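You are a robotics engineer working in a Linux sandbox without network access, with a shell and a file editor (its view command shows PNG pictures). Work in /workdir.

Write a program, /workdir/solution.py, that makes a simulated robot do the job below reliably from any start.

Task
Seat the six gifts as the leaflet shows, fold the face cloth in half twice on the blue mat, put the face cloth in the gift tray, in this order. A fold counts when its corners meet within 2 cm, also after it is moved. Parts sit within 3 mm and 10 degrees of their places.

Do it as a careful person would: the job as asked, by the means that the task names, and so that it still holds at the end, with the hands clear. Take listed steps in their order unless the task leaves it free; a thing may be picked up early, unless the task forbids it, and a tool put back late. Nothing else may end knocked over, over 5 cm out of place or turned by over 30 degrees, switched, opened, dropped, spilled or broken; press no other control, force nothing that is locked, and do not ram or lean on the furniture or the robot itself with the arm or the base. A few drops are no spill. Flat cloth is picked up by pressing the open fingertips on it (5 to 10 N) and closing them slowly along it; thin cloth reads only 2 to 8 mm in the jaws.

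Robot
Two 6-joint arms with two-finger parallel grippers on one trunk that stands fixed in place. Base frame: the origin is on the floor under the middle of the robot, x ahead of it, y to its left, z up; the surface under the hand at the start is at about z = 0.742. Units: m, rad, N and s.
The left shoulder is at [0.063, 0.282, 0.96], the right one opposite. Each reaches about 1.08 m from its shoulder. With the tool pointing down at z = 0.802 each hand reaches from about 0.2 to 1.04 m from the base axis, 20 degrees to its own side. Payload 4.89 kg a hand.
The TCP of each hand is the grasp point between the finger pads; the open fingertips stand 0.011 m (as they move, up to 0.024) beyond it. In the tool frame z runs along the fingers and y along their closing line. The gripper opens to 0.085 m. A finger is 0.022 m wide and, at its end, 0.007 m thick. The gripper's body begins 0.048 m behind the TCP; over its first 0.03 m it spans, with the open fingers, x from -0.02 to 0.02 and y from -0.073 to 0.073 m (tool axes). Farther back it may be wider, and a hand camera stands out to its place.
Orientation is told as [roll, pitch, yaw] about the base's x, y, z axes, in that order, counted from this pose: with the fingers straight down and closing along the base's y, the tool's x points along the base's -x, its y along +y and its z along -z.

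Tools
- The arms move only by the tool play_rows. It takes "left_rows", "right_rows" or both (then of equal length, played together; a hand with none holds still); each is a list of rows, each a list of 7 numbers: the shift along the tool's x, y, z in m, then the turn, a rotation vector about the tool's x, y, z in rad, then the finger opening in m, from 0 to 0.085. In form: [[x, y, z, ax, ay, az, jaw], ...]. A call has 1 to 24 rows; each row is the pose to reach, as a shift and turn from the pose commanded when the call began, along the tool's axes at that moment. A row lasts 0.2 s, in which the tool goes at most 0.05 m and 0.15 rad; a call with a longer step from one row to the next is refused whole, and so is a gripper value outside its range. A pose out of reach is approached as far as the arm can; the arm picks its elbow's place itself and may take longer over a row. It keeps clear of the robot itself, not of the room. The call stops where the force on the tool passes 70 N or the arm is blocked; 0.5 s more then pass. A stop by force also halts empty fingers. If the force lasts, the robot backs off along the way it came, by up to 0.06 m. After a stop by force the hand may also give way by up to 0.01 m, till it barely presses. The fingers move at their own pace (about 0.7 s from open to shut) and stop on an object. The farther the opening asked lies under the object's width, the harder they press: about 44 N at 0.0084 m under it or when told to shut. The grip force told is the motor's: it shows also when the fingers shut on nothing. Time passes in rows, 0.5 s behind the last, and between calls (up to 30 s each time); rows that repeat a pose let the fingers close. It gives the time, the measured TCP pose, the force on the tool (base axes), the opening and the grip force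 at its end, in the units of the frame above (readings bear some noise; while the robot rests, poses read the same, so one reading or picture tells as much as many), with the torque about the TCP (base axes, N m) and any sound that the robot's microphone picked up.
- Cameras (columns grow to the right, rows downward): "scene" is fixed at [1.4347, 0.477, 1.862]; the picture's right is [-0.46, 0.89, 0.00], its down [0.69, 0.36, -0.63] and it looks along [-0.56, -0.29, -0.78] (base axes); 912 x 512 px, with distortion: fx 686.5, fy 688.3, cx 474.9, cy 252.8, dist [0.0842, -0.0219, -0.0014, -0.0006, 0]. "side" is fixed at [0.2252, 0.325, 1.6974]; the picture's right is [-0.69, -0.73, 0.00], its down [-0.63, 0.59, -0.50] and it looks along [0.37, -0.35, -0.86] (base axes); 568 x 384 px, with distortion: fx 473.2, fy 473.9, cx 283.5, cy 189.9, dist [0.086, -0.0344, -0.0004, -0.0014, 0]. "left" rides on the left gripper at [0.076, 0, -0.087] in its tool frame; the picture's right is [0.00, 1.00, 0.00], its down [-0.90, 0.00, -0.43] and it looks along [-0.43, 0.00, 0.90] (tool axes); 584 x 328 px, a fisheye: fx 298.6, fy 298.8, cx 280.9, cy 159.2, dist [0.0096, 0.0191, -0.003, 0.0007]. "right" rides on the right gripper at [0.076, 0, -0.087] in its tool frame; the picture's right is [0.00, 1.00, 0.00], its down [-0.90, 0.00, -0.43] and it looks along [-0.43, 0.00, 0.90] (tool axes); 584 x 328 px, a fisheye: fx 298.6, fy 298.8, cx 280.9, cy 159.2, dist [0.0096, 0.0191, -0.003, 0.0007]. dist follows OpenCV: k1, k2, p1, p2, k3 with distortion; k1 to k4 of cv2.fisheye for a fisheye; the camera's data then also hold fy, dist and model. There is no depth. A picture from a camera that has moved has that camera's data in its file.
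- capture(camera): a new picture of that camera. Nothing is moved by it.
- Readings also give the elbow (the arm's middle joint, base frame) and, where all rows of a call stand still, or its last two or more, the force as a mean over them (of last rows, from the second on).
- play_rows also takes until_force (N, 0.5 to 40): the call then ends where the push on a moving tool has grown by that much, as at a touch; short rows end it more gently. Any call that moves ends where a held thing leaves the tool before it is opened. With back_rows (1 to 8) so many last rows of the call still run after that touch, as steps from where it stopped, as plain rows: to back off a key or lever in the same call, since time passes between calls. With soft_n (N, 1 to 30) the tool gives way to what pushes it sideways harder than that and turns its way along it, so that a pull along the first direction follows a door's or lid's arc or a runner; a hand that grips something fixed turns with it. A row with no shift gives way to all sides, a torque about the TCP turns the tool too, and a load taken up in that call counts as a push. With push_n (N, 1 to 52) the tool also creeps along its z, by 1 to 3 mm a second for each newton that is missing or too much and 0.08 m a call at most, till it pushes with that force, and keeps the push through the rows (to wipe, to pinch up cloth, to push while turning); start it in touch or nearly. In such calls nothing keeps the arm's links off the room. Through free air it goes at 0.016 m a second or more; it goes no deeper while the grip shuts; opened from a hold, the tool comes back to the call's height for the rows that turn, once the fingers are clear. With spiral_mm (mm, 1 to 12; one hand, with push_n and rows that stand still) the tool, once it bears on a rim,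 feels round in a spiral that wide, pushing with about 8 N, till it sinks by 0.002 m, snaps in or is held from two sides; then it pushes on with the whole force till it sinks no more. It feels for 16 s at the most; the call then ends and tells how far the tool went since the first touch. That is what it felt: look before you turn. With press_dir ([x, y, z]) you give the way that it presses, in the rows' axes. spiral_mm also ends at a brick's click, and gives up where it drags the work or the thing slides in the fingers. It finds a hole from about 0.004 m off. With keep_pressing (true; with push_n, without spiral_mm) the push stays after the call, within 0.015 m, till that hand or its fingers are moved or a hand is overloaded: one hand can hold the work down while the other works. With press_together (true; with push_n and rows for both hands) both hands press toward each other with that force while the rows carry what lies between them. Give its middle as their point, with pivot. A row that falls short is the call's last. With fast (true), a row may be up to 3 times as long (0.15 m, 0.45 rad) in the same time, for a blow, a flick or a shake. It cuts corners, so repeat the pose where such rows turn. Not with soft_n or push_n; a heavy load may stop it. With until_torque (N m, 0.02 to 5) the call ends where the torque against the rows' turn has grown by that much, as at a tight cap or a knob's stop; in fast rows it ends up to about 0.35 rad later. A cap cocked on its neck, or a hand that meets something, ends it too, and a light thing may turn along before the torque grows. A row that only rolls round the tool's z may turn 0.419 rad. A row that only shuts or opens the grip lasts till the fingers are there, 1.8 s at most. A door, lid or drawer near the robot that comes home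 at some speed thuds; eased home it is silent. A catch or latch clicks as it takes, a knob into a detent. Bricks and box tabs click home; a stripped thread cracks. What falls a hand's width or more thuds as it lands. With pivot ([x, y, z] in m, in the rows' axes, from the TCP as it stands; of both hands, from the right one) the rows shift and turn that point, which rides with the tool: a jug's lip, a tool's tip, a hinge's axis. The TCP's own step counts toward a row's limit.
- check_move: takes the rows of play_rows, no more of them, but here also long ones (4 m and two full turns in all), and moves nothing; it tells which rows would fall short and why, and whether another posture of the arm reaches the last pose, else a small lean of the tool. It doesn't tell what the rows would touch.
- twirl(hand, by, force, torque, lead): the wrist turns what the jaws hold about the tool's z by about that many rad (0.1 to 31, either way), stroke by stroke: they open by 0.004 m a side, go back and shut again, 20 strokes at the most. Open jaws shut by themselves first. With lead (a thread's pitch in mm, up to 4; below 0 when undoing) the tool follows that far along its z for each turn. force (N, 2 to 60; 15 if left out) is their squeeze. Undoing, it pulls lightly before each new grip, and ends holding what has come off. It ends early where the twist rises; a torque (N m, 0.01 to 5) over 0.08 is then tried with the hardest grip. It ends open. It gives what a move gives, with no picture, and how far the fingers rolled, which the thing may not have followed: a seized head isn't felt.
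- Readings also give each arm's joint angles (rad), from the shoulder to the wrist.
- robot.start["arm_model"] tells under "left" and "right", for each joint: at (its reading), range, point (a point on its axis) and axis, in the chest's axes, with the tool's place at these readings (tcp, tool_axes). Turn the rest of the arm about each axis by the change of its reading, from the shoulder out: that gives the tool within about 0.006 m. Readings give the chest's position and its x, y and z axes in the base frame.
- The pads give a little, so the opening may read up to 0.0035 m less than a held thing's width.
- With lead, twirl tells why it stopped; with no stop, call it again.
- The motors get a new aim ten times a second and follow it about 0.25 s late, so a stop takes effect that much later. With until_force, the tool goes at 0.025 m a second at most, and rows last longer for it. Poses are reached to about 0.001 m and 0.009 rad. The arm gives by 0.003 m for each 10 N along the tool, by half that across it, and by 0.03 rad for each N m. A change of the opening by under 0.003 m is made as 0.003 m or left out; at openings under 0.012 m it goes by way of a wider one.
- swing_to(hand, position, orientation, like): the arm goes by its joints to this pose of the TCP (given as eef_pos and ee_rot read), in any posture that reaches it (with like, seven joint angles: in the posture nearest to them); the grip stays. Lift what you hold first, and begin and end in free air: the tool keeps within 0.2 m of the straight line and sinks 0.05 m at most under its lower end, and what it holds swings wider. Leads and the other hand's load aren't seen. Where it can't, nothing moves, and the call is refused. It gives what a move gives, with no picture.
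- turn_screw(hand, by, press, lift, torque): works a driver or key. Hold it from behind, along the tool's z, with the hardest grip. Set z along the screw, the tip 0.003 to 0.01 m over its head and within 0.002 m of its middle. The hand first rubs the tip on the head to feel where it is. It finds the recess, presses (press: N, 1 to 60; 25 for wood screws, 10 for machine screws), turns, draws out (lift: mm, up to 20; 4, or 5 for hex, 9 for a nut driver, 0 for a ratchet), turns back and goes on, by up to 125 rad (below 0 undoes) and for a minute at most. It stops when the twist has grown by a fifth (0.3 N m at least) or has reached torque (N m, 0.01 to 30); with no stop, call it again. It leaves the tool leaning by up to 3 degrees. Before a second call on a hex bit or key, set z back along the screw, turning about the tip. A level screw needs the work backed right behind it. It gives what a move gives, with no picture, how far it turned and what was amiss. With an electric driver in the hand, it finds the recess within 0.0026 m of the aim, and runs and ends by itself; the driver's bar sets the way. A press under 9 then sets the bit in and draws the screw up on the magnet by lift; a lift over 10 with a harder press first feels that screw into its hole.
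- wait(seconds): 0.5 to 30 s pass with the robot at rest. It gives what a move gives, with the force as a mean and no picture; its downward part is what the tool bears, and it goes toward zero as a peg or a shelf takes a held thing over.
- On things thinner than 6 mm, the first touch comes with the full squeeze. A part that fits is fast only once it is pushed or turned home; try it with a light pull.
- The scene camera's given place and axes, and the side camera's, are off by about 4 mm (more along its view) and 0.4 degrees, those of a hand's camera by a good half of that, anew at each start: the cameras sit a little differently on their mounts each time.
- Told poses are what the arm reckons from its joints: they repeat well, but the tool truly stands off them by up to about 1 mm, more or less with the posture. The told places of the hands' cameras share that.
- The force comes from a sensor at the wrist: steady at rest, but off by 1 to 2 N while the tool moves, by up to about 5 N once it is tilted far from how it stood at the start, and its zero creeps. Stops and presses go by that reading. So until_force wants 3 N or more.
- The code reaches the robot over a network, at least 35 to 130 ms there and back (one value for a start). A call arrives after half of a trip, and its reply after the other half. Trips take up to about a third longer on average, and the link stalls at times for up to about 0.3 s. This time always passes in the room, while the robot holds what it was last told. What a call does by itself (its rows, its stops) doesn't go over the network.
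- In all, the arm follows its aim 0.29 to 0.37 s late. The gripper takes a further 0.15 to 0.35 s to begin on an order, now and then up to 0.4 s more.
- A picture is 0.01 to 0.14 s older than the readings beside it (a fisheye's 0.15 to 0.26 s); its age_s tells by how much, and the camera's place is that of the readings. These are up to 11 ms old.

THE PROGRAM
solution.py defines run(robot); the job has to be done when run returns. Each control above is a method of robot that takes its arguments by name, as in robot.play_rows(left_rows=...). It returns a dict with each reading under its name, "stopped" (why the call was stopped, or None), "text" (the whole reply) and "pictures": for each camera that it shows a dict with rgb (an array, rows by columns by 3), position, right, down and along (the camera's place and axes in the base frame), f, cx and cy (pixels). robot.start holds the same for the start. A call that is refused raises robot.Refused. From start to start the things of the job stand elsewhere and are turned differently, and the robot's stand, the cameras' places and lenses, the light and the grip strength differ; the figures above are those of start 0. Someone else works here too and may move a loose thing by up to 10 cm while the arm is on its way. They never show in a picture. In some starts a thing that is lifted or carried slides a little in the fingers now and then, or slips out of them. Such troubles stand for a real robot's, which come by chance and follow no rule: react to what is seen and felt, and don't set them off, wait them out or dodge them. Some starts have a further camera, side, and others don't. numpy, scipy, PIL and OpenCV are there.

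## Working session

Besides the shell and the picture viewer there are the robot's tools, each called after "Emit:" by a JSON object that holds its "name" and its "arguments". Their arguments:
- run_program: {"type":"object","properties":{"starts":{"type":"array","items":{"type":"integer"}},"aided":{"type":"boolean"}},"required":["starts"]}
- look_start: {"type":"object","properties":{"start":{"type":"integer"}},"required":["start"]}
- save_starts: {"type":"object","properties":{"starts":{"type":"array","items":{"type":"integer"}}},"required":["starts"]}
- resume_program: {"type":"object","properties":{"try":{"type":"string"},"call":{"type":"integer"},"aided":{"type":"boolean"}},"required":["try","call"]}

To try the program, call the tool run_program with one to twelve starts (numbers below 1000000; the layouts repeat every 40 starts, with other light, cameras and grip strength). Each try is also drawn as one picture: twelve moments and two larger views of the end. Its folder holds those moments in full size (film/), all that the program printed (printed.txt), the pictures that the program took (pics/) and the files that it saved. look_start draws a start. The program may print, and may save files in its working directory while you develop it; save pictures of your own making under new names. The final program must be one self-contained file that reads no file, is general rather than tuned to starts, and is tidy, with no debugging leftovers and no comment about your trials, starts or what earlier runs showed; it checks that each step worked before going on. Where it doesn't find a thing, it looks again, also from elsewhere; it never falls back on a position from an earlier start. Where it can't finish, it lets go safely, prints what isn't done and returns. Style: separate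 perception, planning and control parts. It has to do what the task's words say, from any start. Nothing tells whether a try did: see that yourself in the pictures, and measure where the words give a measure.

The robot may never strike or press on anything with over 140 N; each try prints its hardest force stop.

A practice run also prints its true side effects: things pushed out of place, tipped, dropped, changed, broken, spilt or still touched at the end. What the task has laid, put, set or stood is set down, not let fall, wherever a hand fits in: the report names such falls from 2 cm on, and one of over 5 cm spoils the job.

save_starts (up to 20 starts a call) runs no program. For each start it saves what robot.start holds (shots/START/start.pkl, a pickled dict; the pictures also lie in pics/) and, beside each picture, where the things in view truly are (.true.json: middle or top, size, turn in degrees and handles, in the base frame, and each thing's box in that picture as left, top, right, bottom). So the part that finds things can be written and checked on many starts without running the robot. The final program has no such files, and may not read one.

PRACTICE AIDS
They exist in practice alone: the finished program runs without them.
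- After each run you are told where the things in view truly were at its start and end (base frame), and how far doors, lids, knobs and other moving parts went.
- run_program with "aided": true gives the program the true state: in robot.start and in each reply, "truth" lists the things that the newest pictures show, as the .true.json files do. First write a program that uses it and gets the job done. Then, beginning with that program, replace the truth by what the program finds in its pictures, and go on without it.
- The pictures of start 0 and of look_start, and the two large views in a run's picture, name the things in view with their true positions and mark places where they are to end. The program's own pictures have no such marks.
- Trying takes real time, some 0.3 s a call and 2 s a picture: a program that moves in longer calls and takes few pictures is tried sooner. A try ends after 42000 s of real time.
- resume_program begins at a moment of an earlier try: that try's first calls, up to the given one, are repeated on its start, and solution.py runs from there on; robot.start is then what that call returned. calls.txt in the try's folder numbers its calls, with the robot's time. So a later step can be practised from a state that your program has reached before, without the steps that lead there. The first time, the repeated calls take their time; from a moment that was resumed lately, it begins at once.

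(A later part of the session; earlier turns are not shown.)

Emit:
{"name": "run_program", "arguments": {"starts": [273,276,281,285,290,311], "aided": true}}

```text
start 273: the program ran to its end; ended at 281 s after 131 calls; force stops 0; side effects: none; picture: runs/053_start273/film.png
truly, at the start (base frame, m): gift tray middle [0.477, -0.1, 0.759], turned -144.0 degrees; face cream jar middle [0.634, 0.123, 0.76], turned -56.0 degrees; serum bottle middle [0.708, 0.015, 0.754], turned 42.0 degrees; eye cream pot middle [0.734, -0.099, 0.756], turned -77.0 degrees; lip balm pot middle [0.819, -0.156, 0.756], turned 5.0 degrees; guest soap middle [0.8, -0.061, 0.754], turned -172.0 degrees; guest soap middle [0.597, -0.003, 0.754], turned 63.0 degrees; face cloth middle [0.896, 0.166, 0.766], its own corners [[0.945, 0.215, 0.745], [0.873, 0.126, 0.749], [0.812, 0.076, 0.745], [0.957, 0.143, 0.774]], 25% lying open; blue mat top [0.714, -0.01, 0.742], turned -145.0 degrees; gift tray top [0.508, -0.143, 0.746], turned -144.0 degrees; gift leaflet middle [0.84, -0.332, 0.873], turned -146.0 degrees
truly, at the end (base frame, m): gift tray middle [0.476, -0.1, 0.759], turned -144.0 degrees; face cream jar middle [0.427, -0.156, 0.764], turned -94.0 degrees; serum bottle middle [0.437, -0.02, 0.778], turned -144.0 degrees; eye cream pot middle [0.409, -0.068, 0.787], turned -69.0 degrees; lip balm pot middle [0.659, -0.136, 0.756], turned -54.0 degrees; guest soap middle [0.61, -0.051, 0.757], turned -53.0 degrees; guest soap middle [0.348, -0.055, 0.778], turned 36.0 degrees; face cloth middle [0.896, 0.166, 0.766], its own corners [[0.945, 0.215, 0.745], [0.873, 0.126, 0.749], [0.812, 0.076, 0.745], [0.957, 0.143, 0.774]], 25% lying open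; blue mat top [0.714, -0.01, 0.742], turned -145.0 degrees; gift tray top [0.508, -0.143, 0.746], turned -144.0 degrees
Not done: end

start 276: the program ran to its end; ended at 321 s after 160 calls; force stops 0; side effects: none; picture: runs/053_start276/film.png
truly, at the start (base frame, m): gift tray middle [0.424, -0.084, 0.759], turned 168.0 degrees; face cream jar middle [0.765, -0.281, 0.76], turned 60.0 degrees; serum bottle middle [0.687, -0.024, 0.754], turned 165.0 degrees; eye cream pot middle [0.648, -0.269, 0.756], turned -43.0 degrees; lip balm pot middle [0.653, -0.163, 0.756], turned -85.0 degrees; guest soap middle [0.581, -0.246, 0.754], turned -144.0 degrees; guest soap middle [0.654, 0.065, 0.754], turned -29.0 degrees; face cloth middle [0.891, -0.079, 0.764], its own corners [[0.967, -0.091, 0.745], [0.845, -0.086, 0.747], [0.764, -0.074, 0.745], [0.922, -0.125, 0.777]], 27% lying open; blue mat top [0.648, -0.122, 0.742], turned 168.0 degrees; gift tray top [0.413, -0.136, 0.746], turned 168.0 degrees; gift leaflet middle [0.507, -0.436, 0.873], turned 171.0 degrees; boxed perfume middle [0.674, -0.731, 0.925], turned 85.0 degrees; boxed perfume middle [0.747, -0.746, 0.925], turned 82.0 degrees
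truly, at the end (base frame, m): gift tray middle [0.424, -0.084, 0.759], turned 168.0 degrees; face cream jar middle [0.459, -0.032, 0.794], turned 139.0 degrees; serum bottle middle [0.484, 0.022, 0.788], turned -133.0 degrees; eye cream pot middle [0.457, -0.078, 0.76], turned -112.0 degrees; lip balm pot middle [0.521, -0.047, 0.79], turned -54.0 degrees; guest soap middle [0.361, -0.014, 0.788], turned 148.0 degrees; guest soap middle [0.372, 0.042, 0.778], turned -12.0 degrees; face cloth middle [0.891, -0.079, 0.764], its own corners [[0.967, -0.091, 0.745], [0.845, -0.086, 0.747], [0.764, -0.074, 0.745], [0.922, -0.125, 0.777]], 27% lying open; blue mat top [0.648, -0.122, 0.742], turned 168.0 degrees; gift tray top [0.413, -0.136, 0.746], turned 168.0 degrees; gift leaflet middle [0.507, -0.436, 0.873], turned 171.0 degrees
Not done: end

start 281: the program ran to its end; ended at 328 s after 151 calls; force stops 0; side effects: none; picture: runs/053_start281/film.png
truly, at the start (base frame, m): gift tray middle [0.368, 0.004, 0.759], turned -171.0 degrees; face cream jar middle [0.558, -0.081, 0.76], turned 60.0 degrees; serum bottle middle [0.708, 0.085, 0.754], turned 97.0 degrees; eye cream pot middle [0.593, 0.104, 0.756], turned -176.0 degrees; lip balm pot middle [0.745, -0.14, 0.756], turned -174.0 degrees; guest soap middle [0.607, 0.002, 0.754], turned 160.0 degrees; guest soap middle [0.516, 0.036, 0.754], turned 63.0 degrees; face cloth middle [0.885, 0.034, 0.765], its own corners [[0.942, 0.079, 0.745], [0.849, -0.002, 0.748], [0.792, -0.042, 0.745], [0.95, 0.006, 0.762]], 24% lying open; blue mat top [0.619, 0.003, 0.742], turned -173.0 degrees; gift tray top [0.376, -0.048, 0.746], turned -171.0 degrees; gift leaflet middle [0.573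, -0.351, 0.873], turned -173.0 degrees; boxed perfume middle [0.846, -0.563, 0.925], turned 104.0 degrees
truly, at the end (base frame, m): gift tray middle [0.368, 0.004, 0.759], turned -171.0 degrees; face cream jar middle [0.426, 0.122, 0.794], turned 53.0 degrees; serum bottle middle [0.418, -0.021, 0.76], turned -127.0 degrees; eye cream pot middle [0.326, 0.061, 0.786], turned -164.0 degrees; lip balm pot middle [0.319, 0.112, 0.78], turned -165.0 degrees; guest soap middle [0.527, -0.015, 0.754], turned 12.0 degrees; guest soap middle [0.436, 0.055, 0.788], turned -32.0 degrees; face cloth middle [0.885, 0.034, 0.765], its own corners [[0.942, 0.079, 0.745], [0.849, -0.002, 0.748], [0.792, -0.042, 0.745], [0.95, 0.006, 0.762]], 24% lying open; blue mat top [0.619, 0.003, 0.742], turned -173.0 degrees; gift tray top [0.376, -0.048, 0.746], turned -171.0 degrees; gift leaflet middle [0.573, -0.351, 0.873], turned -173.0 degrees
Not done: end

start 285: the program ran to its end; ended at 246 s after 114 calls; force stops 0; side effects: none; picture: runs/053_start285/film.png
truly, at the start (base frame, m): gift tray middle [0.514, 0.178, 0.759], turned -134.0 degrees; face cream jar middle [0.713, 0.279, 0.76], turned -140.0 degrees; serum bottle middle [0.833, 0.326, 0.754], turned -102.0 degrees; eye cream pot middle [0.854, 0.236, 0.756], turned -70.0 degrees; lip balm pot middle [0.791, 0.274, 0.756], turned -45.0 degrees; guest soap middle [0.611, 0.446, 0.754], turned 62.0 degrees; guest soap middle [0.658, 0.362, 0.754], turned 133.0 degrees; face cloth middle [0.836, 0.536, 0.768], its own corners [[0.885, 0.593, 0.745], [0.808, 0.5, 0.745], [0.754, 0.445, 0.745], [0.901, 0.528, 0.773]], 23% lying open; blue mat top [0.689, 0.334, 0.742], turned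 -141.0 degrees; gift tray top [0.552, 0.141, 0.746], turned -134.0 degrees; gift leaflet middle [0.805, -0.011, 0.873], turned -142.0 degrees
truly, at the end (base frame, m): gift tray middle [0.514, 0.178, 0.759], turned -134.0 degrees; face cream jar middle [0.578, 0.184, 0.77], turned 126.0 degrees; serum bottle middle [0.482, 0.213, 0.788], turned -173.0 degrees; eye cream pot middle [0.854, 0.236, 0.756], turned -70.0 degrees; lip balm pot middle [0.41, 0.234, 0.78], turned -58.0 degrees; guest soap middle [0.672, 0.407, 0.754], turned 63.0 degrees; guest soap middle [0.478, 0.305, 0.788], turned 55.0 degrees; face cloth middle [0.836, 0.536, 0.768], its own corners [[0.885, 0.593, 0.745], [0.808, 0.5, 0.745], [0.754, 0.445, 0.745], [0.901, 0.528, 0.773]], 23% lying open; blue mat top [0.689, 0.334, 0.742], turned -141.0 degrees; gift tray top [0.552, 0.141, 0.746], turned -134.0 degrees; gift leaflet middle [0.805, -0.011, 0.873], turned -142.0 degrees
Not done: end

start 290: the program ran to its end; ended at 257 s after 114 calls; force stops 0; side effects: none; picture: runs/053_start290/film.png
truly, at the start (base frame, m): gift tray middle [0.46, -0.222, 0.759], turned 170.0 degrees; face cream jar middle [0.688, -0.451, 0.76], turned 178.0 degrees; serum bottle middle [0.646, -0.182, 0.754], turned 110.0 degrees; eye cream pot middle [0.636, -0.101, 0.756], turned 70.0 degrees; lip balm pot middle [0.679, -0.301, 0.756], turned 89.0 degrees; guest soap middle [0.578, -0.446, 0.754], turned -135.0 degrees; guest soap middle [0.572, -0.019, 0.754], turned -33.0 degrees; face cloth middle [0.9, -0.324, 0.766], its own corners [[0.96, -0.297, 0.745], [0.855, -0.348, 0.746], [0.799, -0.379, 0.745], [0.945, -0.369, 0.78]], 24% lying open; blue mat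 top [0.662, -0.254, 0.742], turned 169.0 degrees; gift tray top [0.451, -0.274, 0.746], turned 170.0 degrees; gift leaflet middle [0.508, -0.583, 0.873], turned 170.0 degrees
truly, at the end (base frame, m): gift tray middle [0.46, -0.222, 0.759], turned 170.0 degrees; face cream jar middle [0.688, -0.451, 0.76], turned 178.0 degrees; serum bottle middle [0.483, -0.246, 0.758], turned 69.0 degrees; eye cream pot middle [0.547, -0.142, 0.783], turned 47.0 degrees; lip balm pot middle [0.679, -0.301, 0.756], turned 89.0 degrees; guest soap middle [0.578, -0.446, 0.754], turned -135.0 degrees; guest soap middle [0.397, -0.094, 0.787], turned 36.0 degrees; face cloth middle [0.9, -0.324, 0.766], its own corners [[0.96, -0.297, 0.745], [0.855, -0.348, 0.746], [0.799, -0.379, 0.745], [0.945, -0.369, 0.78]], 24% lying open; blue mat top [0.662, -0.254, 0.742], turned 169.0 degrees; gift tray top [0.451, -0.274, 0.746], turned 170.0 degrees; gift leaflet middle [0.508, -0.583, 0.873], turned 170.0 degrees
Not done: end

start 311: the program ran to its end; ended at 353 s after 160 calls; force stops 0; side effects: none; picture: runs/053_start311/film.png
truly, at the start (base frame, m): gift tray middle [0.518, -0.012, 0.759], turned -170.0 degrees; face cream jar middle [0.699, 0.188, 0.76], turned 75.0 degrees; serum bottle middle [0.709, -0.016, 0.754], turned 22.0 degrees; eye cream pot middle [0.886, -0.011, 0.756], turned -173.0 degrees; lip balm pot middle [0.827, 0.045, 0.756], turned -17.0 degrees; guest soap middle [0.711, 0.085, 0.754], turned 38.0 degrees; guest soap middle [0.84, 0.193, 0.754], turned -15.0 degrees; face cloth middle [0.949, 0.132, 0.768], its own corners [[1.011, 0.189, 0.745], [0.92, 0.094, 0.747], [0.854, 0.055, 0.745], [1.003, 0.099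, 0.757]], 24% lying open; blue mat top [0.771, 0.034, 0.742], turned -168.0 degrees; gift tray top [0.528, -0.065, 0.746], turned -170.0 degrees; gift leaflet middle [0.717, -0.319, 0.873], turned -168.0 degrees; boxed perfume middle [1.04, -0.513, 0.925], turned 108.0 degrees
truly, at the end (base frame, m): gift tray middle [0.519, -0.012, 0.759], turned -170.0 degrees; face cream jar middle [0.58, 0.091, 0.794], turned 60.0 degrees; serum bottle middle [0.486, 0.164, 0.754], turned -60.0 degrees; eye cream pot middle [0.523, 0.058, 0.785], turned -156.0 degrees; lip balm pot middle [0.668, -0.08, 0.756], turned -75.0 degrees; guest soap middle [0.432, 0.036, 0.778], turned 10.0 degrees; guest soap middle [0.66, -0.014, 0.757], turned 171.0 degrees; face cloth middle [0.949, 0.132, 0.768], its own corners [[1.011, 0.189, 0.745], [0.92, 0.094, 0.747], [0.854, 0.055, 0.745], [1.003, 0.099, 0.757]], 24% lying open; blue mat top [0.771, 0.034, 0.742], turned -168.0 degrees; gift tray top [0.528, -0.064, 0.746], turned -170.0 degrees
Not done: end
```

```bash
cd /workdir && ls && wc -l src/*
```

```text
build.py
cl.py
cv.py
cz.py
dev.py
ed.py
exp
k.sh
lg.sh
montage.py
pics
pv.py
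res.py
runs
shots
sol.py
solution.py
sq.py
src
src_old2
src_old3
src_old4
start0
t
v
    68 src/00_head.py
    85 src/10_geometry.py
   388 src/20_see.py
   167 src/25_see_cloth.py
   302 src/40_plan.py
   416 src/45_plan_cloth.py
   517 src/60_control.py
   201 src/65_control_cloth.py
    16 src/90_run.py
  2160 total
```

```bash
cd /workdir && cat src/00_head.py src/10_geometry.py src/20_see.py
```

```text
"""Pack the face care gift tray: seat six gifts, fold the face cloth twice, lay it in the tray.

The file has five parts: the things of the job, geometry, perception, planning and control.
Lengths are in metres, angles in radians, and a flat pose is (x, y, yaw) in the base frame.
"""
import itertools
import time
from collections import namedtuple
from contextlib import suppress

import cv2
import numpy as np
from scipy import ndimage
from scipy.optimize import least_squares
from scipy.signal import find_peaks
from scipy.spatial.transform import Rotation

# ======================================================================================
# The things of the job
# ======================================================================================

HANDS = ("left", "right")
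TABLE = 0.742
MAT = np.array([0.744, 0.456])

# The leaflet is an A3 sheet on a stand that leans back from the mat.
LEAFLET_WIDTH, LEAFLET_DEPTH, LEAFLET_HEIGHT = 0.42, 0.14, 0.263

# In the tray's frame y points from the insert to the compartment for the cloth.
TRAY = np.array([0.21, 0.29])
TRAY_RIM = TABLE + 0.035
TRAY_FLOOR = TABLE + 0.004
INSERT_TOP = TABLE + 0.034
POCKET_FLOOR = TABLE + 0.024
INSERT = (-0.1014, 0.1014, -0.1416, -0.0356)
COMPARTMENT = (-0.099, 0.099, -0.033, 0.139)

# period: the turn after which a gift looks the same again (0 for a round one).
# pocket: its place in the tray's frame, as the leaflet shows it.
# bands: the colours of its top along its length, as (colour, width, from, to).
Gift = namedtuple("Gift", "name width length height period pocket bands")
GIFTS = (
    Gift("face cream jar", 0.048, 0.048, 0.036, 0, (-0.0698, -0.0885),
         (("silver", 0.048, -0.024, 0.024),)),
    Gift("serum bottle", 0.028, 0.075, 0.024, 2 * np.pi, (-0.0154, -0.0885),
         (("yellow", 0.023, 0.017, 0.0375), ("white", 0.023, -0.0295, 0.0078))),
    Gift("eye cream pot", 0.034, 0.034, 0.029, 0, (0.0318, -0.0635),
         (("green", 0.034, -0.017, 0.017),)),
    Gift("lip balm pot", 0.028, 0.028, 0.028, 0, (0.0318, -0.1145),
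         (("red", 0.028, -0.014, 0.014),)),
    Gift("honey soap", 0.030, 0.040, 0.025, np.pi, (0.0770, -0.0633),
         (("yellow", 0.03, 0.0083, 0.02), ("white", 0.03, -0.0083, 0.0083),
          ("yellow", 0.03, -0.02, -0.0083))),
    Gift("sea salt soap", 0.030, 0.040, 0.025, np.pi, (0.0770, -0.1137),
         (("azure", 0.03, 0.0083, 0.02), ("white", 0.03, -0.0083, 0.0083),
          ("azure", 0.03, -0.02, -0.0083))),
)
# Where a gift is: its flat pose and the height that it stands on.
Spot = namedtuple("Spot", "pose foot")

CLOTH = 0.25
CORNER_GAP = 0.02


class Unfinished(Exception):
    """A step of the job could not be done."""


# ======================================================================================
# Geometry
# ======================================================================================

UP = np.array([0.0, 0.0, 1.0])


def norm(v):
    return np.sqrt(np.square(v).sum(-1))


def unit(v):
    v = np.asarray(v, float)
    return v / np.maximum(norm(v), 1e-12)[..., None]


def wrap(angle, period=2 * np.pi):
    return (angle + period / 2) % period - period / 2


def heading(v):
    return np.arctan2(v[1], v[0])


def direction(angle):
    return np.stack([np.cos(angle), np.sin(angle)], -1)


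def leftward(v):
    return np.stack([-v[..., 1], v[..., 0]], -1)


def turned(points, angle):
    c, s = np.cos(angle), np.sin(angle)
    return np.asarray(points, float) @ np.array([[c, s], [-s, c]])


def to_world(pose, points):
    return turned(points, pose[2]) + pose[:2]


def to_local(pose, points):
    return turned(np.asarray(points, float)[..., :2] - pose[:2], -pose[2])


def at_height(points, z=0.0):
    points = np.asarray(points, float)[..., :2]
    return np.concatenate([points, np.broadcast_to(z, points.shape[:-1])[..., None]], -1)


def box(x0, x1, y0, y1):
    """The corners of a rectangle, counterclockwise."""
    return np.array([[x0, y0], [x1, y0], [x1, y1], [x0, y1]])


def centred_box(size):
    return box(-size[0] / 2, size[0] / 2, -size[1] / 2, size[1] / 2)


def disc(diameter):
    return direction(np.linspace(0, 2 * np.pi, 48, endpoint=False)) * diameter / 2


def box_distance(pose, size, points):
    """How far points lie outside a rectangle; below zero inside it."""
    over = np.abs(to_local(pose, points)) - np.asarray(size) / 2
    return norm(np.maximum(over, 0)) + np.minimum(over.max(-1), 0)


def bisector(quad, k):
    """The heading that halves a corner of a quadrilateral."""
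    return heading(unit(quad[k - 1] - quad[k]) + unit(quad[k - 3] - quad[k]))


def along_outline(polygon, spacing, trim=0.0):
    """Points on a counterclockwise polygon with their outward normals."""
    points, normals = [], []
    for a, b in zip(polygon, np.roll(polygon, -1, 0)):
        way, length = unit(b - a), norm(b - a) - 2 * trim
        count = max(1, int(round(length / spacing)))
        points += [a + way * (trim + length * (k + 0.5) / count) for k in range(count)]
        normals += [-leftward(way)] * count
    return np.array(points), np.array(normals)


# ======================================================================================
# Perception
# ======================================================================================

# Chroma is (log red/green, log blue/green). Pictures are balanced so that the mat has this one.
MAT_CHROMA = np.array([-0.23, 0.19])

# Each colour: hue and its tolerance in degrees, least and most saturation, least and most
# log brightness over the mat's.
COLOURS = {
    "mat": (140, 25, 0.16, 0.45, -0.9, 0.4),
    "purple": (62, 22, 0.22, 0.9, -1.0, 1.0),
    "cream": (290, 45, 0.07, 0.35, -0.1, 2.0),
    "pink": (12, 24, 0.17, 0.75, -1.0, 2.0),
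    "white": (0, 180, -1.0, 0.18, -0.1, 2.0),
    "silver": (0, 180, -1.0, 0.18, -0.3, 2.0),
    "green": (218, 28, 0.2, 3.0, -0.8, 2.0),
    "red": (4, 22, 0.5, 3.0, -1.0, 2.0),
    "yellow": (285, 25, 0.3, 3.0, -1.0, 2.0),
    "azure": (155, 18, 0.46, 3.0, -0.5, 2.0),
}

# Mixes of red, green and blue that are higher on a colour than on what may lie around it.
CONTRASTS = {
    "purple": (0, -1, 1), "silver": (0, 1, -1), "white": (0.25, 0, 0.25), "green": (-0.5, 1, -0.5),
    "red": (0.5, -0.5, 0), "yellow": (0.25, 0.25, -0.5), "azure": (-0.7, 0.2, 0.5),
    "cream": (0.6, 0, -0.25),
}


class View:
    """A picture with its camera's model and its balanced colours."""

    def __init__(self, picture, balance=None, mount=None, opening=None):
        self.picture = picture
        self.origin = np.array(picture["position"], float)
        self.axes = np.array([picture[k] for k in ("right", "down", "along")], float)
        self.mount = np.zeros(6) if mount is None else mount
        self.rgb = np.asarray(picture["rgb"], np.float32)
        logs = np.log(cv2.GaussianBlur(self.rgb, (0, 0), 0.7) + 4)
        tone = np.dstack([logs[..., 0] - logs[..., 1], logs[..., 2] - logs[..., 1], logs.mean(-1)])
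        self.balance = self._balance(tone, balance)
        self.tone = (tone - self.balance).astype(np.float32)
        self.clear = np.ones(tone.shape[:2], np.float32)
        if opening is not None:
            self._hide_fingers(opening)
        self._masks = {}

    @staticmethod
    def _cast(pixels):
        """The balance with which most of a picture is grey and, if it shows, much of it is the mat."""
        bins = np.arange(-1, 1, 0.02)
        grey, mat = (ndimage.gaussian_filter(np.histogram2d(*(pixels[:, :2] - chroma).T, bins)[0], 2)
                     for chroma in (0, MAT_CHROMA))
        cell = np.unravel_index(np.argmax(grey * (mat + 0.002 * mat.max())), grey.shape)
        return np.array([*bins[list(cell)] + 0.01, 4.65])

    def _balance(self, tone, earlier):
        pixels = tone[::3, ::3].reshape(-1, 3)
        guess = self._cast(pixels) if earlier is None else earlier
        centre = guess[:2] + MAT_CHROMA
        for radius in (0.13, 0.1, 0.08):
            near = pixels[norm(pixels[:, :2] - centre[:2]) < radius]
            if len(near) < 0.02 * len(pixels):
                return guess
            centre = np.median(near, 0)
        return centre - [*MAT_CHROMA, 0.0]

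    def _hide_fingers(self, opening):
        tool = self.axes.T @ CAMERA_AXES
        half, tip = opening / 2, finger_reach(opening)
        pad = [(x, y, z) for x in (-0.0125, 0.013) for y, z in (
            (half - 0.001, tip + 0.002), (half + 0.01, tip + 0.002), (half + 0.016, -0.02),
            (half - 0.001, -0.02))]
        link = [(x, y, z) for x in (-0.014, 0.016) for y, z in (
            (half, tip - 0.04), (half + 0.022, tip - 0.04), (0.072, -0.06), (0.012, -0.06))]
        for part, side in itertools.product((pad, link), (1, -1)):
            corners = self.origin + (np.array(part) * [1, side, 1] - CAMERA_PLACE) @ tool.T
            hull = cv2.convexHull(self.project(corners).astype(np.int32))
            cv2.fillConvexPoly(self.clear, hull, 0.0)

    def project(self, points, mount=None):
        """The pixels at which points of the base frame appear."""
        mount = self.mount if mount is None else mount
        seen = (np.asarray(points, float) - self.origin) @ self.axes.T - mount[:3]
        x, y, z = np.moveaxis(seen + np.cross(seen, mount[3:]), -1, 0)
        lens = self.picture
        k = list(lens.get("dist", ())) + [0.0] * 5
        if lens.get("model") == "fisheye":
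            off_axis = np.maximum(np.hypot(x, y), 1e-9)
            angle = np.minimum(np.arctan2(off_axis, z), 1.6)
            t = angle ** 2
            scale = angle * (1 + t * (k[0] + t * (k[1] + t * (k[2] + t * k[3])))) / off_axis
            u, v = x * scale, y * scale
        else:
            a, b = np.clip(np.stack([x, y]) / np.maximum(z, 1e-3), -3, 3)
            t = np.minimum(a * a + b * b, 2.0)
            scale = 1 + t * (k[0] + t * (k[1] + t * k[4]))
            u = a * scale + 2 * k[2] * a * b + k[3] * (t + 2 * a * a)
            v = b * scale + 2 * k[3] * a * b + k[2] * (t + 2 * b * b)
        return np.stack([lens["f"] * u + lens["cx"], lens.get("fy", lens["f"]) * v + lens["cy"]], -1)

    def mask(self, colour):
        """Where the picture has this colour; "seen" is all that the fingers leave clear."""
        if colour == "seen":
            return self.clear
        if colour not in self._masks:
            hue, spread, pale, vivid, dark, bright = COLOURS[colour]
            u, v, level = np.moveaxis(self.tone, -1, 0)
            strength = np.hypot(u, v)
            match = ((np.abs(wrap(np.arctan2(v, u) - np.radians(hue))) <= np.radians(spread))
                     & (strength > pale) & (strength < vivid) & (level > dark) & (level < bright))
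            if colour == "pink":  # in bright light its red is cut off, and only its blue tinge tells
                match |= (self.rgb[..., 0] > 243) & (self.rgb[..., 1] < 247) & (u > 0.02) & (v > 0.04)
            self._masks[colour] = self.clear * match
        return self._masks[colour]

    def shade(self):
        return np.log(self.rgb @ np.float32([0.25, 0.6, 0.15]) + 4)

    def contrast(self, colour):
        red, blue, level = self.balance
        gains = np.exp((red + blue) / 3 - level - np.array([red, 0.0, blue]))
        return self.rgb @ np.float32(gains * CONTRASTS[colour])


def sample(image, pixels):
    pixels = pixels.astype(np.float32)
    return cv2.remap(image, pixels[..., 0], pixels[..., 1], cv2.INTER_LINEAR)


class Chart:
    """A grid on a level plane, onto which pictures are drawn as if seen from straight above."""

    def __init__(self, pose, size, cell):
        self.pose, self.cell = np.asarray(pose, float), cell
        self.half = np.round(np.asarray(size) / 2 / cell).astype(int)
        columns, rows = (np.arange(2 * h + 1) for h in self.half)
        self.points = self.place(np.stack(np.meshgrid(columns, rows), -1))

    def place(self, cells):
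        return to_world(self.pose, (np.asarray(cells) - self.half) * self.cell)

    def cells(self, points):
        return to_local(self.pose, points) / self.cell + self.half

    def draw(self, view, colours, z):
        pixels = view.project(at_height(self.points, z))
        return {colour: sample(view.mask(colour), pixels) for colour in colours}

    def cover(self, layer, polygon, angle):
        """For each cell: the layer's sum under the polygon put there, as an area."""
        corners = turned(polygon, angle - self.pose[2]) / self.cell
        reach = np.ceil(np.abs(corners).max(0)).astype(int)
        fine = np.zeros(4 * (2 * reach[::-1] + 1), np.float32)
        cv2.fillConvexPoly(fine, np.round((corners + reach) * 4 + 1.5).astype(np.int32), 1.0)
        kernel = cv2.resize(fine, None, fx=0.25, fy=0.25, interpolation=cv2.INTER_AREA)
        kernel *= area(polygon) / kernel.sum()
        return cv2.filter2D(layer, -1, kernel, borderType=cv2.BORDER_CONSTANT)

    def best(self, score, angles):
        """The pose with the highest score, where score(angle) rates every cell."""
        found = []
        for angle in angles:
            _, top, _, cell = cv2.minMaxLoc(score(angle))
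            found.append((top, np.array([*self.place(cell), angle])))
        return max(found, key=lambda f: f[0])

    def search(self, score, period, step):
        if not period:
            return self.best(score, [0.0])
        _, pose = self.best(score, np.arange(0, period, step))
        return self.best(score, pose[2] + np.linspace(-0.8, 0.8, 9) * step)


def area(polygon):
    return cv2.contourArea(np.asarray(polygon, np.float32))


def find_mat(views):
    chart = Chart((0.75, 0.0, 0.0), (1.5, 2.0), 0.005)
    layers = [chart.draw(view, ("mat", "seen"), TABLE) for view in views]
    blue, seen = (np.max([layer[k] for layer in layers], 0) for k in ("mat", "seen"))
    votes = 1.6 * blue - 0.6 * seen
    score, pose = chart.search(lambda a: chart.cover(votes, centred_box(MAT), a), np.pi, 0.05)
    return pose if score > 0.3 * MAT.prod() else None


def find_tray(view, mat, earlier=None):
    """A score from 0 to 1 and the tray's rough pose, turned about as it was earlier."""
    chart = Chart(mat, MAT + 0.2, 0.003)
    layer = chart.draw(view, ("purple", "cream", "mat"), INSERT_TOP)
    insert, compartment = box(*INSERT), box(*COMPARTMENT)

    def score(angle):
        if earlier is not None and np.cos(angle - earlier[2]) < 0:
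            return np.zeros_like(layer["mat"])
        purple = chart.cover(layer["purple"] - layer["mat"], insert, angle) / area(insert)
        cream = chart.cover(layer["cream"] - layer["mat"], compartment, angle) / area(compartment)
        return purple * (0.75 + 0.25 * cream)

    return chart.search(score, 2 * np.pi, 0.1)


def leaflet_side(views, mat):
    """At which long side of the mat the leaflet stands: 1 for the mat's +y, or -1."""
    rim, outward = along_outline(box(-0.5, 0.5, 0, 1), 0.1)
    spots = np.stack([rim - 0.04 * outward, rim + 0.04 * outward])
    flat, z = spots * [LEAFLET_WIDTH, LEAFLET_DEPTH], TABLE + spots[..., 1] * LEAFLET_HEIGHT
    guesses = list(itertools.product((1, -1), np.arange(-0.2, 0.21, 0.015),
                                     np.arange(-0.01, 0.051, 0.01), np.arange(-0.09, 0.091, 0.03)))
    points = np.array([
        at_height(to_world(mat, side * to_world(np.array([x, MAT[1] / 2 + gap, twist]), flat)), z)
        for side, x, gap, twist in guesses])
    scores = np.zeros(len(guesses))
    for view in views:
        pixels = view.project(points).reshape(len(guesses), -1, 2)
        paper = view.mask("white") * np.clip(view.tone[..., 2], 0, 0.6)
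        bright, seen = (sample(image, pixels).reshape(len(guesses), 2, -1)
                        for image in (paper, view.clear))
        scores += (np.clip(bright[:, 0] - bright[:, 1], -0.2, 0.2) * seen.min(1)).mean(1)
    return guesses[scores.argmax()][0]


def top_outline(gift, margin=0.0):
    if not gift.period:
        return disc(gift.width + 2 * margin)
    return centred_box(np.array([gift.width, gift.length]) + 2 * margin)


def band_outline(gift, band):
    _, width, start, end = band
    return box(-width / 2, width / 2, start, end) if gift.period else disc(width)


def find_gift(view, gift, chart, foot, allowed):
    """Match the colours of the gift's top; gives a score from 0 to 1 and the pose."""
    own = {band[0] for band in gift.bands}
    layer = chart.draw(view, own | {"seen"}, foot + gift.height)
    alike = np.max([layer[colour] for colour in own] + [0.6 * (1 - layer["seen"])], 0)
    inner, outer = top_outline(gift, 0.003), top_outline(gift, 0.011)

    def score(angle):
        shares = [chart.cover(layer[band[0]], band_outline(gift, band), angle)
                  / area(band_outline(gift, band)) for band in gift.bands]
        around = chart.cover(alike, outer, angle) - chart.cover(alike, inner, angle)
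        inside = np.prod(np.clip(shares, 0, 1), 0) ** (1 / len(shares))
        return np.float32(allowed * inside * (1 - around / (area(outer) - area(inner))))

    return chart.search(score, gift.period, 0.2)


Edge = namedtuple("Edge", "points normals z colour")


def trace_edge(view, edge, pose, span):
    """Look for a modelled edge along its normals.

    Gives the pixels found, the normals in the picture, which points are in view and which of
    those show an edge.
    """
    steps = np.linspace(-span, span, 2 * int(span / 0.00025) + 1)
    lines = edge.points[:, None] + edge.normals[:, None] * steps[:, None]
    pixels = view.project(at_height(to_world(pose, lines), edge.z))
    fall = -ndimage.gaussian_filter1d(sample(view.contrast(edge.colour), pixels), 2.5, order=1)
    peak = np.clip(fall.argmax(1), 1, len(steps) - 2)
    rows = np.arange(len(peak))
    before, top, after = (fall[rows, peak + k] for k in (-1, 0, 1))
    across = (pixels[rows, peak + 1] - pixels[rows, peak - 1]) / 2
    fraction = np.clip((after - before) / np.maximum(2 * (2 * top - before - after), 1e-9), -1, 1)
    in_view = sample(view.clear, pixels).min(1) > 0.99
    found = pixels[rows, peak] + fraction[:, None] * across
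    return found, unit(across), in_view, in_view & (top > 0.012)


def fit_edges(shots, pose, spans, fit_mount=False):
    """Refine a pose, and if asked the camera's mount, so that modelled edges meet those seen.

    shots are pairs of a view and an edge. Gives the pose, the mount, and for each shot how many
    points agree with the fit and how many are in view.
    """
    guess = np.concatenate([pose, shots[0][0].mount])
    doubt = np.array([0.02, 0.02, 0.3] + [0.0015] * 3 + [0.002] * 3)[:9 if fit_mount else 3]
    change = np.zeros(len(doubt))

    def state(change):
        return guess + np.pad(change * doubt, (0, 9 - len(doubt)))

    def misses(change):
        q = state(change)
        return [((view.project(at_height(to_world(q, edge.points), edge.z), q[3:]) - found)
                 * across).sum(1)[shown]
                for (view, edge), (found, across, _, shown) in zip(shots, traces)]

    def costs(change):
        miss, scale = np.concatenate(misses(change)), span / 0.0025
        return np.concatenate([np.sign(miss) * scale * np.log1p((miss / scale) ** 2) ** 0.5, change])

    for span in spans:
        for view, _ in shots:
            view.mount = state(change)[3:]
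        traces = [trace_edge(view, edge, state(change), span) for view, edge in shots]
        change = least_squares(costs, change, max_nfev=30).x
    counts = [((np.abs(miss) < 1.3).sum(), trace[2].sum())
              for miss, trace in zip(misses(change), traces)]
    return state(change)[:3], state(change)[3:], np.array(counts)


def tray_shots(view, tray):
    """The insert's outline (its inner side's foot, if that shows) and the tray's far rims."""
    camera, shots = to_local(tray, view.origin), []
    for outline, colour, top in ((box(*INSERT), "purple", INSERT_TOP),
                                 (centred_box(TRAY), "cream", TRAY_RIM)):
        points, normals = along_outline(outline, 0.004, 0.004)
        facing = ((camera - points) * normals).sum(1) > 0
        for outward in ((0, -1), (1, 0), (0, 1), (-1, 0)):
            side = (normals @ outward > 0.5) & ~(facing & (colour == "cream"))
            z = TRAY_FLOOR if outward == (0, 1) and facing[side].any() else top
            shots.append((view, Edge(points[side], normals[side], z, colour)))
    return [(view, edge) for view, edge in shots if len(edge.points)]


def measure_tray(view, tray):
    """The tray's exact pose from a close view, or None if it is not about where it was."""
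    shots = tray_shots(view, tray)
    pose, _, counts = fit_edges(shots, tray, (0.008, 0.004, 0.002))
    ends = np.array([abs(edge.normals[0, 0]) > 0.5 for _, edge in shots])
    chart = Chart(pose, (0.4, 0.5), 0.003)
    purple = chart.draw(view, ["purple"], INSERT_TOP)["purple"]
    x, y = np.moveaxis(to_local(pose, chart.points), -1, 0)
    stray = (np.abs(x) > INSERT[1] + 0.006) | (y < INSERT[2] - 0.006) | (y > INSERT[3] + 0.025)
    agrees = all(agreeing >= max(10, 0.35 * in_view)
                 for agreeing, in_view in (counts[ends].sum(0), counts[~ends].sum(0)))
    return pose if agrees and purple[stray].sum() < 0.1 * purple.sum() else None


def gift_edges(gift, pose, foot, camera):
    """The edges of a gift's top, less those whose side shows behind them."""
    edges, top = [], foot + gift.height
    for band in gift.bands:
        points, normals = along_outline(band_outline(gift, band), 0.0015, 0.002 * bool(gift.period))
        slant = ((to_local(pose, camera) - points) * normals).sum(1) / (camera[2] - top)
        inner = box_distance(np.zeros(3), (gift.width, gift.length), points + 0.002 * normals) < 0
        keep = (slant < 0.05) | (inner & bool(gift.period))
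        edges.append(Edge(points[keep], normals[keep], top, band[0]))
    return edges


def measure_gift(view, gift, spot):
    """The gift's exact spot from a close view, or None if its top does not show there."""
    edges = gift_edges(gift, spot.pose, spot.foot, view.origin)
    pose, _, counts = fit_edges([(view, edge) for edge in edges], spot.pose, (0.005, 0.003, 0.002))
    agreeing, in_view = counts.sum(0)
    return Spot(pose, spot.foot) if agreeing > max(10, 0.3 * in_view) else None


def sits_in(views, gift, pocket):
    """Whether a gift is down in its pocket; views from two sides also tell its height."""
    chart = Chart(pocket.pose, (0.13, 0.13), 0.001)
    rows, offsets = [(0, 0, 0.05)], [0.0]
    rim = at_height(to_world(pocket.pose, along_outline(top_outline(gift), 0.005)[0]), pocket.foot + gift.height)
    shown = [sample(view.clear, view.project(rim)[None]).mean() for view in views]
    for view in itertools.compress(views, np.array(shown) > min(0.9, max(shown, default=1) - 0.01)):
        score, _ = find_gift(view, gift, chart, pocket.foot, norm(chart.points - pocket.pose[:2]) < 0.004)
        spot = measure_gift(view, gift, pocket) if score > 0.2 else None
        if spot is None:
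            continue
        if gift.period and abs(wrap(spot.pose[2] - pocket.pose[2], gift.period)) > np.radians(8):
            return False
        ray = at_height(spot.pose, pocket.foot + gift.height) - view.origin
        rows += [(1, 0, -ray[0] / ray[2]), (0, 1, -ray[1] / ray[2])]
        offsets += list(spot.pose[:2] - pocket.pose[:2])
    miss = np.linalg.lstsq(np.array(rows), np.array(offsets), rcond=None)[0]
    return len(rows) > 1 and norm(miss[:2]) < 0.0027 and miss[2] < 0.004


def spot_gift(view, gift, chart, tray):
    """The likeliest spot of a gift on the table, in the compartment or on the insert."""
    x, y = np.moveaxis(to_local(tray, chart.points), -1, 0)
    raised = (np.abs(x) < TRAY[0] / 2) & (y > -TRAY[1] / 2) & (y < INSERT[3])
    found = [(*find_gift(view, gift, chart, foot, allowed), foot)
             for foot, allowed in ((TABLE, ~raised), (INSERT_TOP - 0.004, raised)) if allowed.any()]
    score, pose, foot = max(found, key=lambda f: f[0])
    if box_distance(tray, TRAY, pose) < 0:
        foot = max(foot, TRAY_FLOOR)
    return score, Spot(pose, foot)
```

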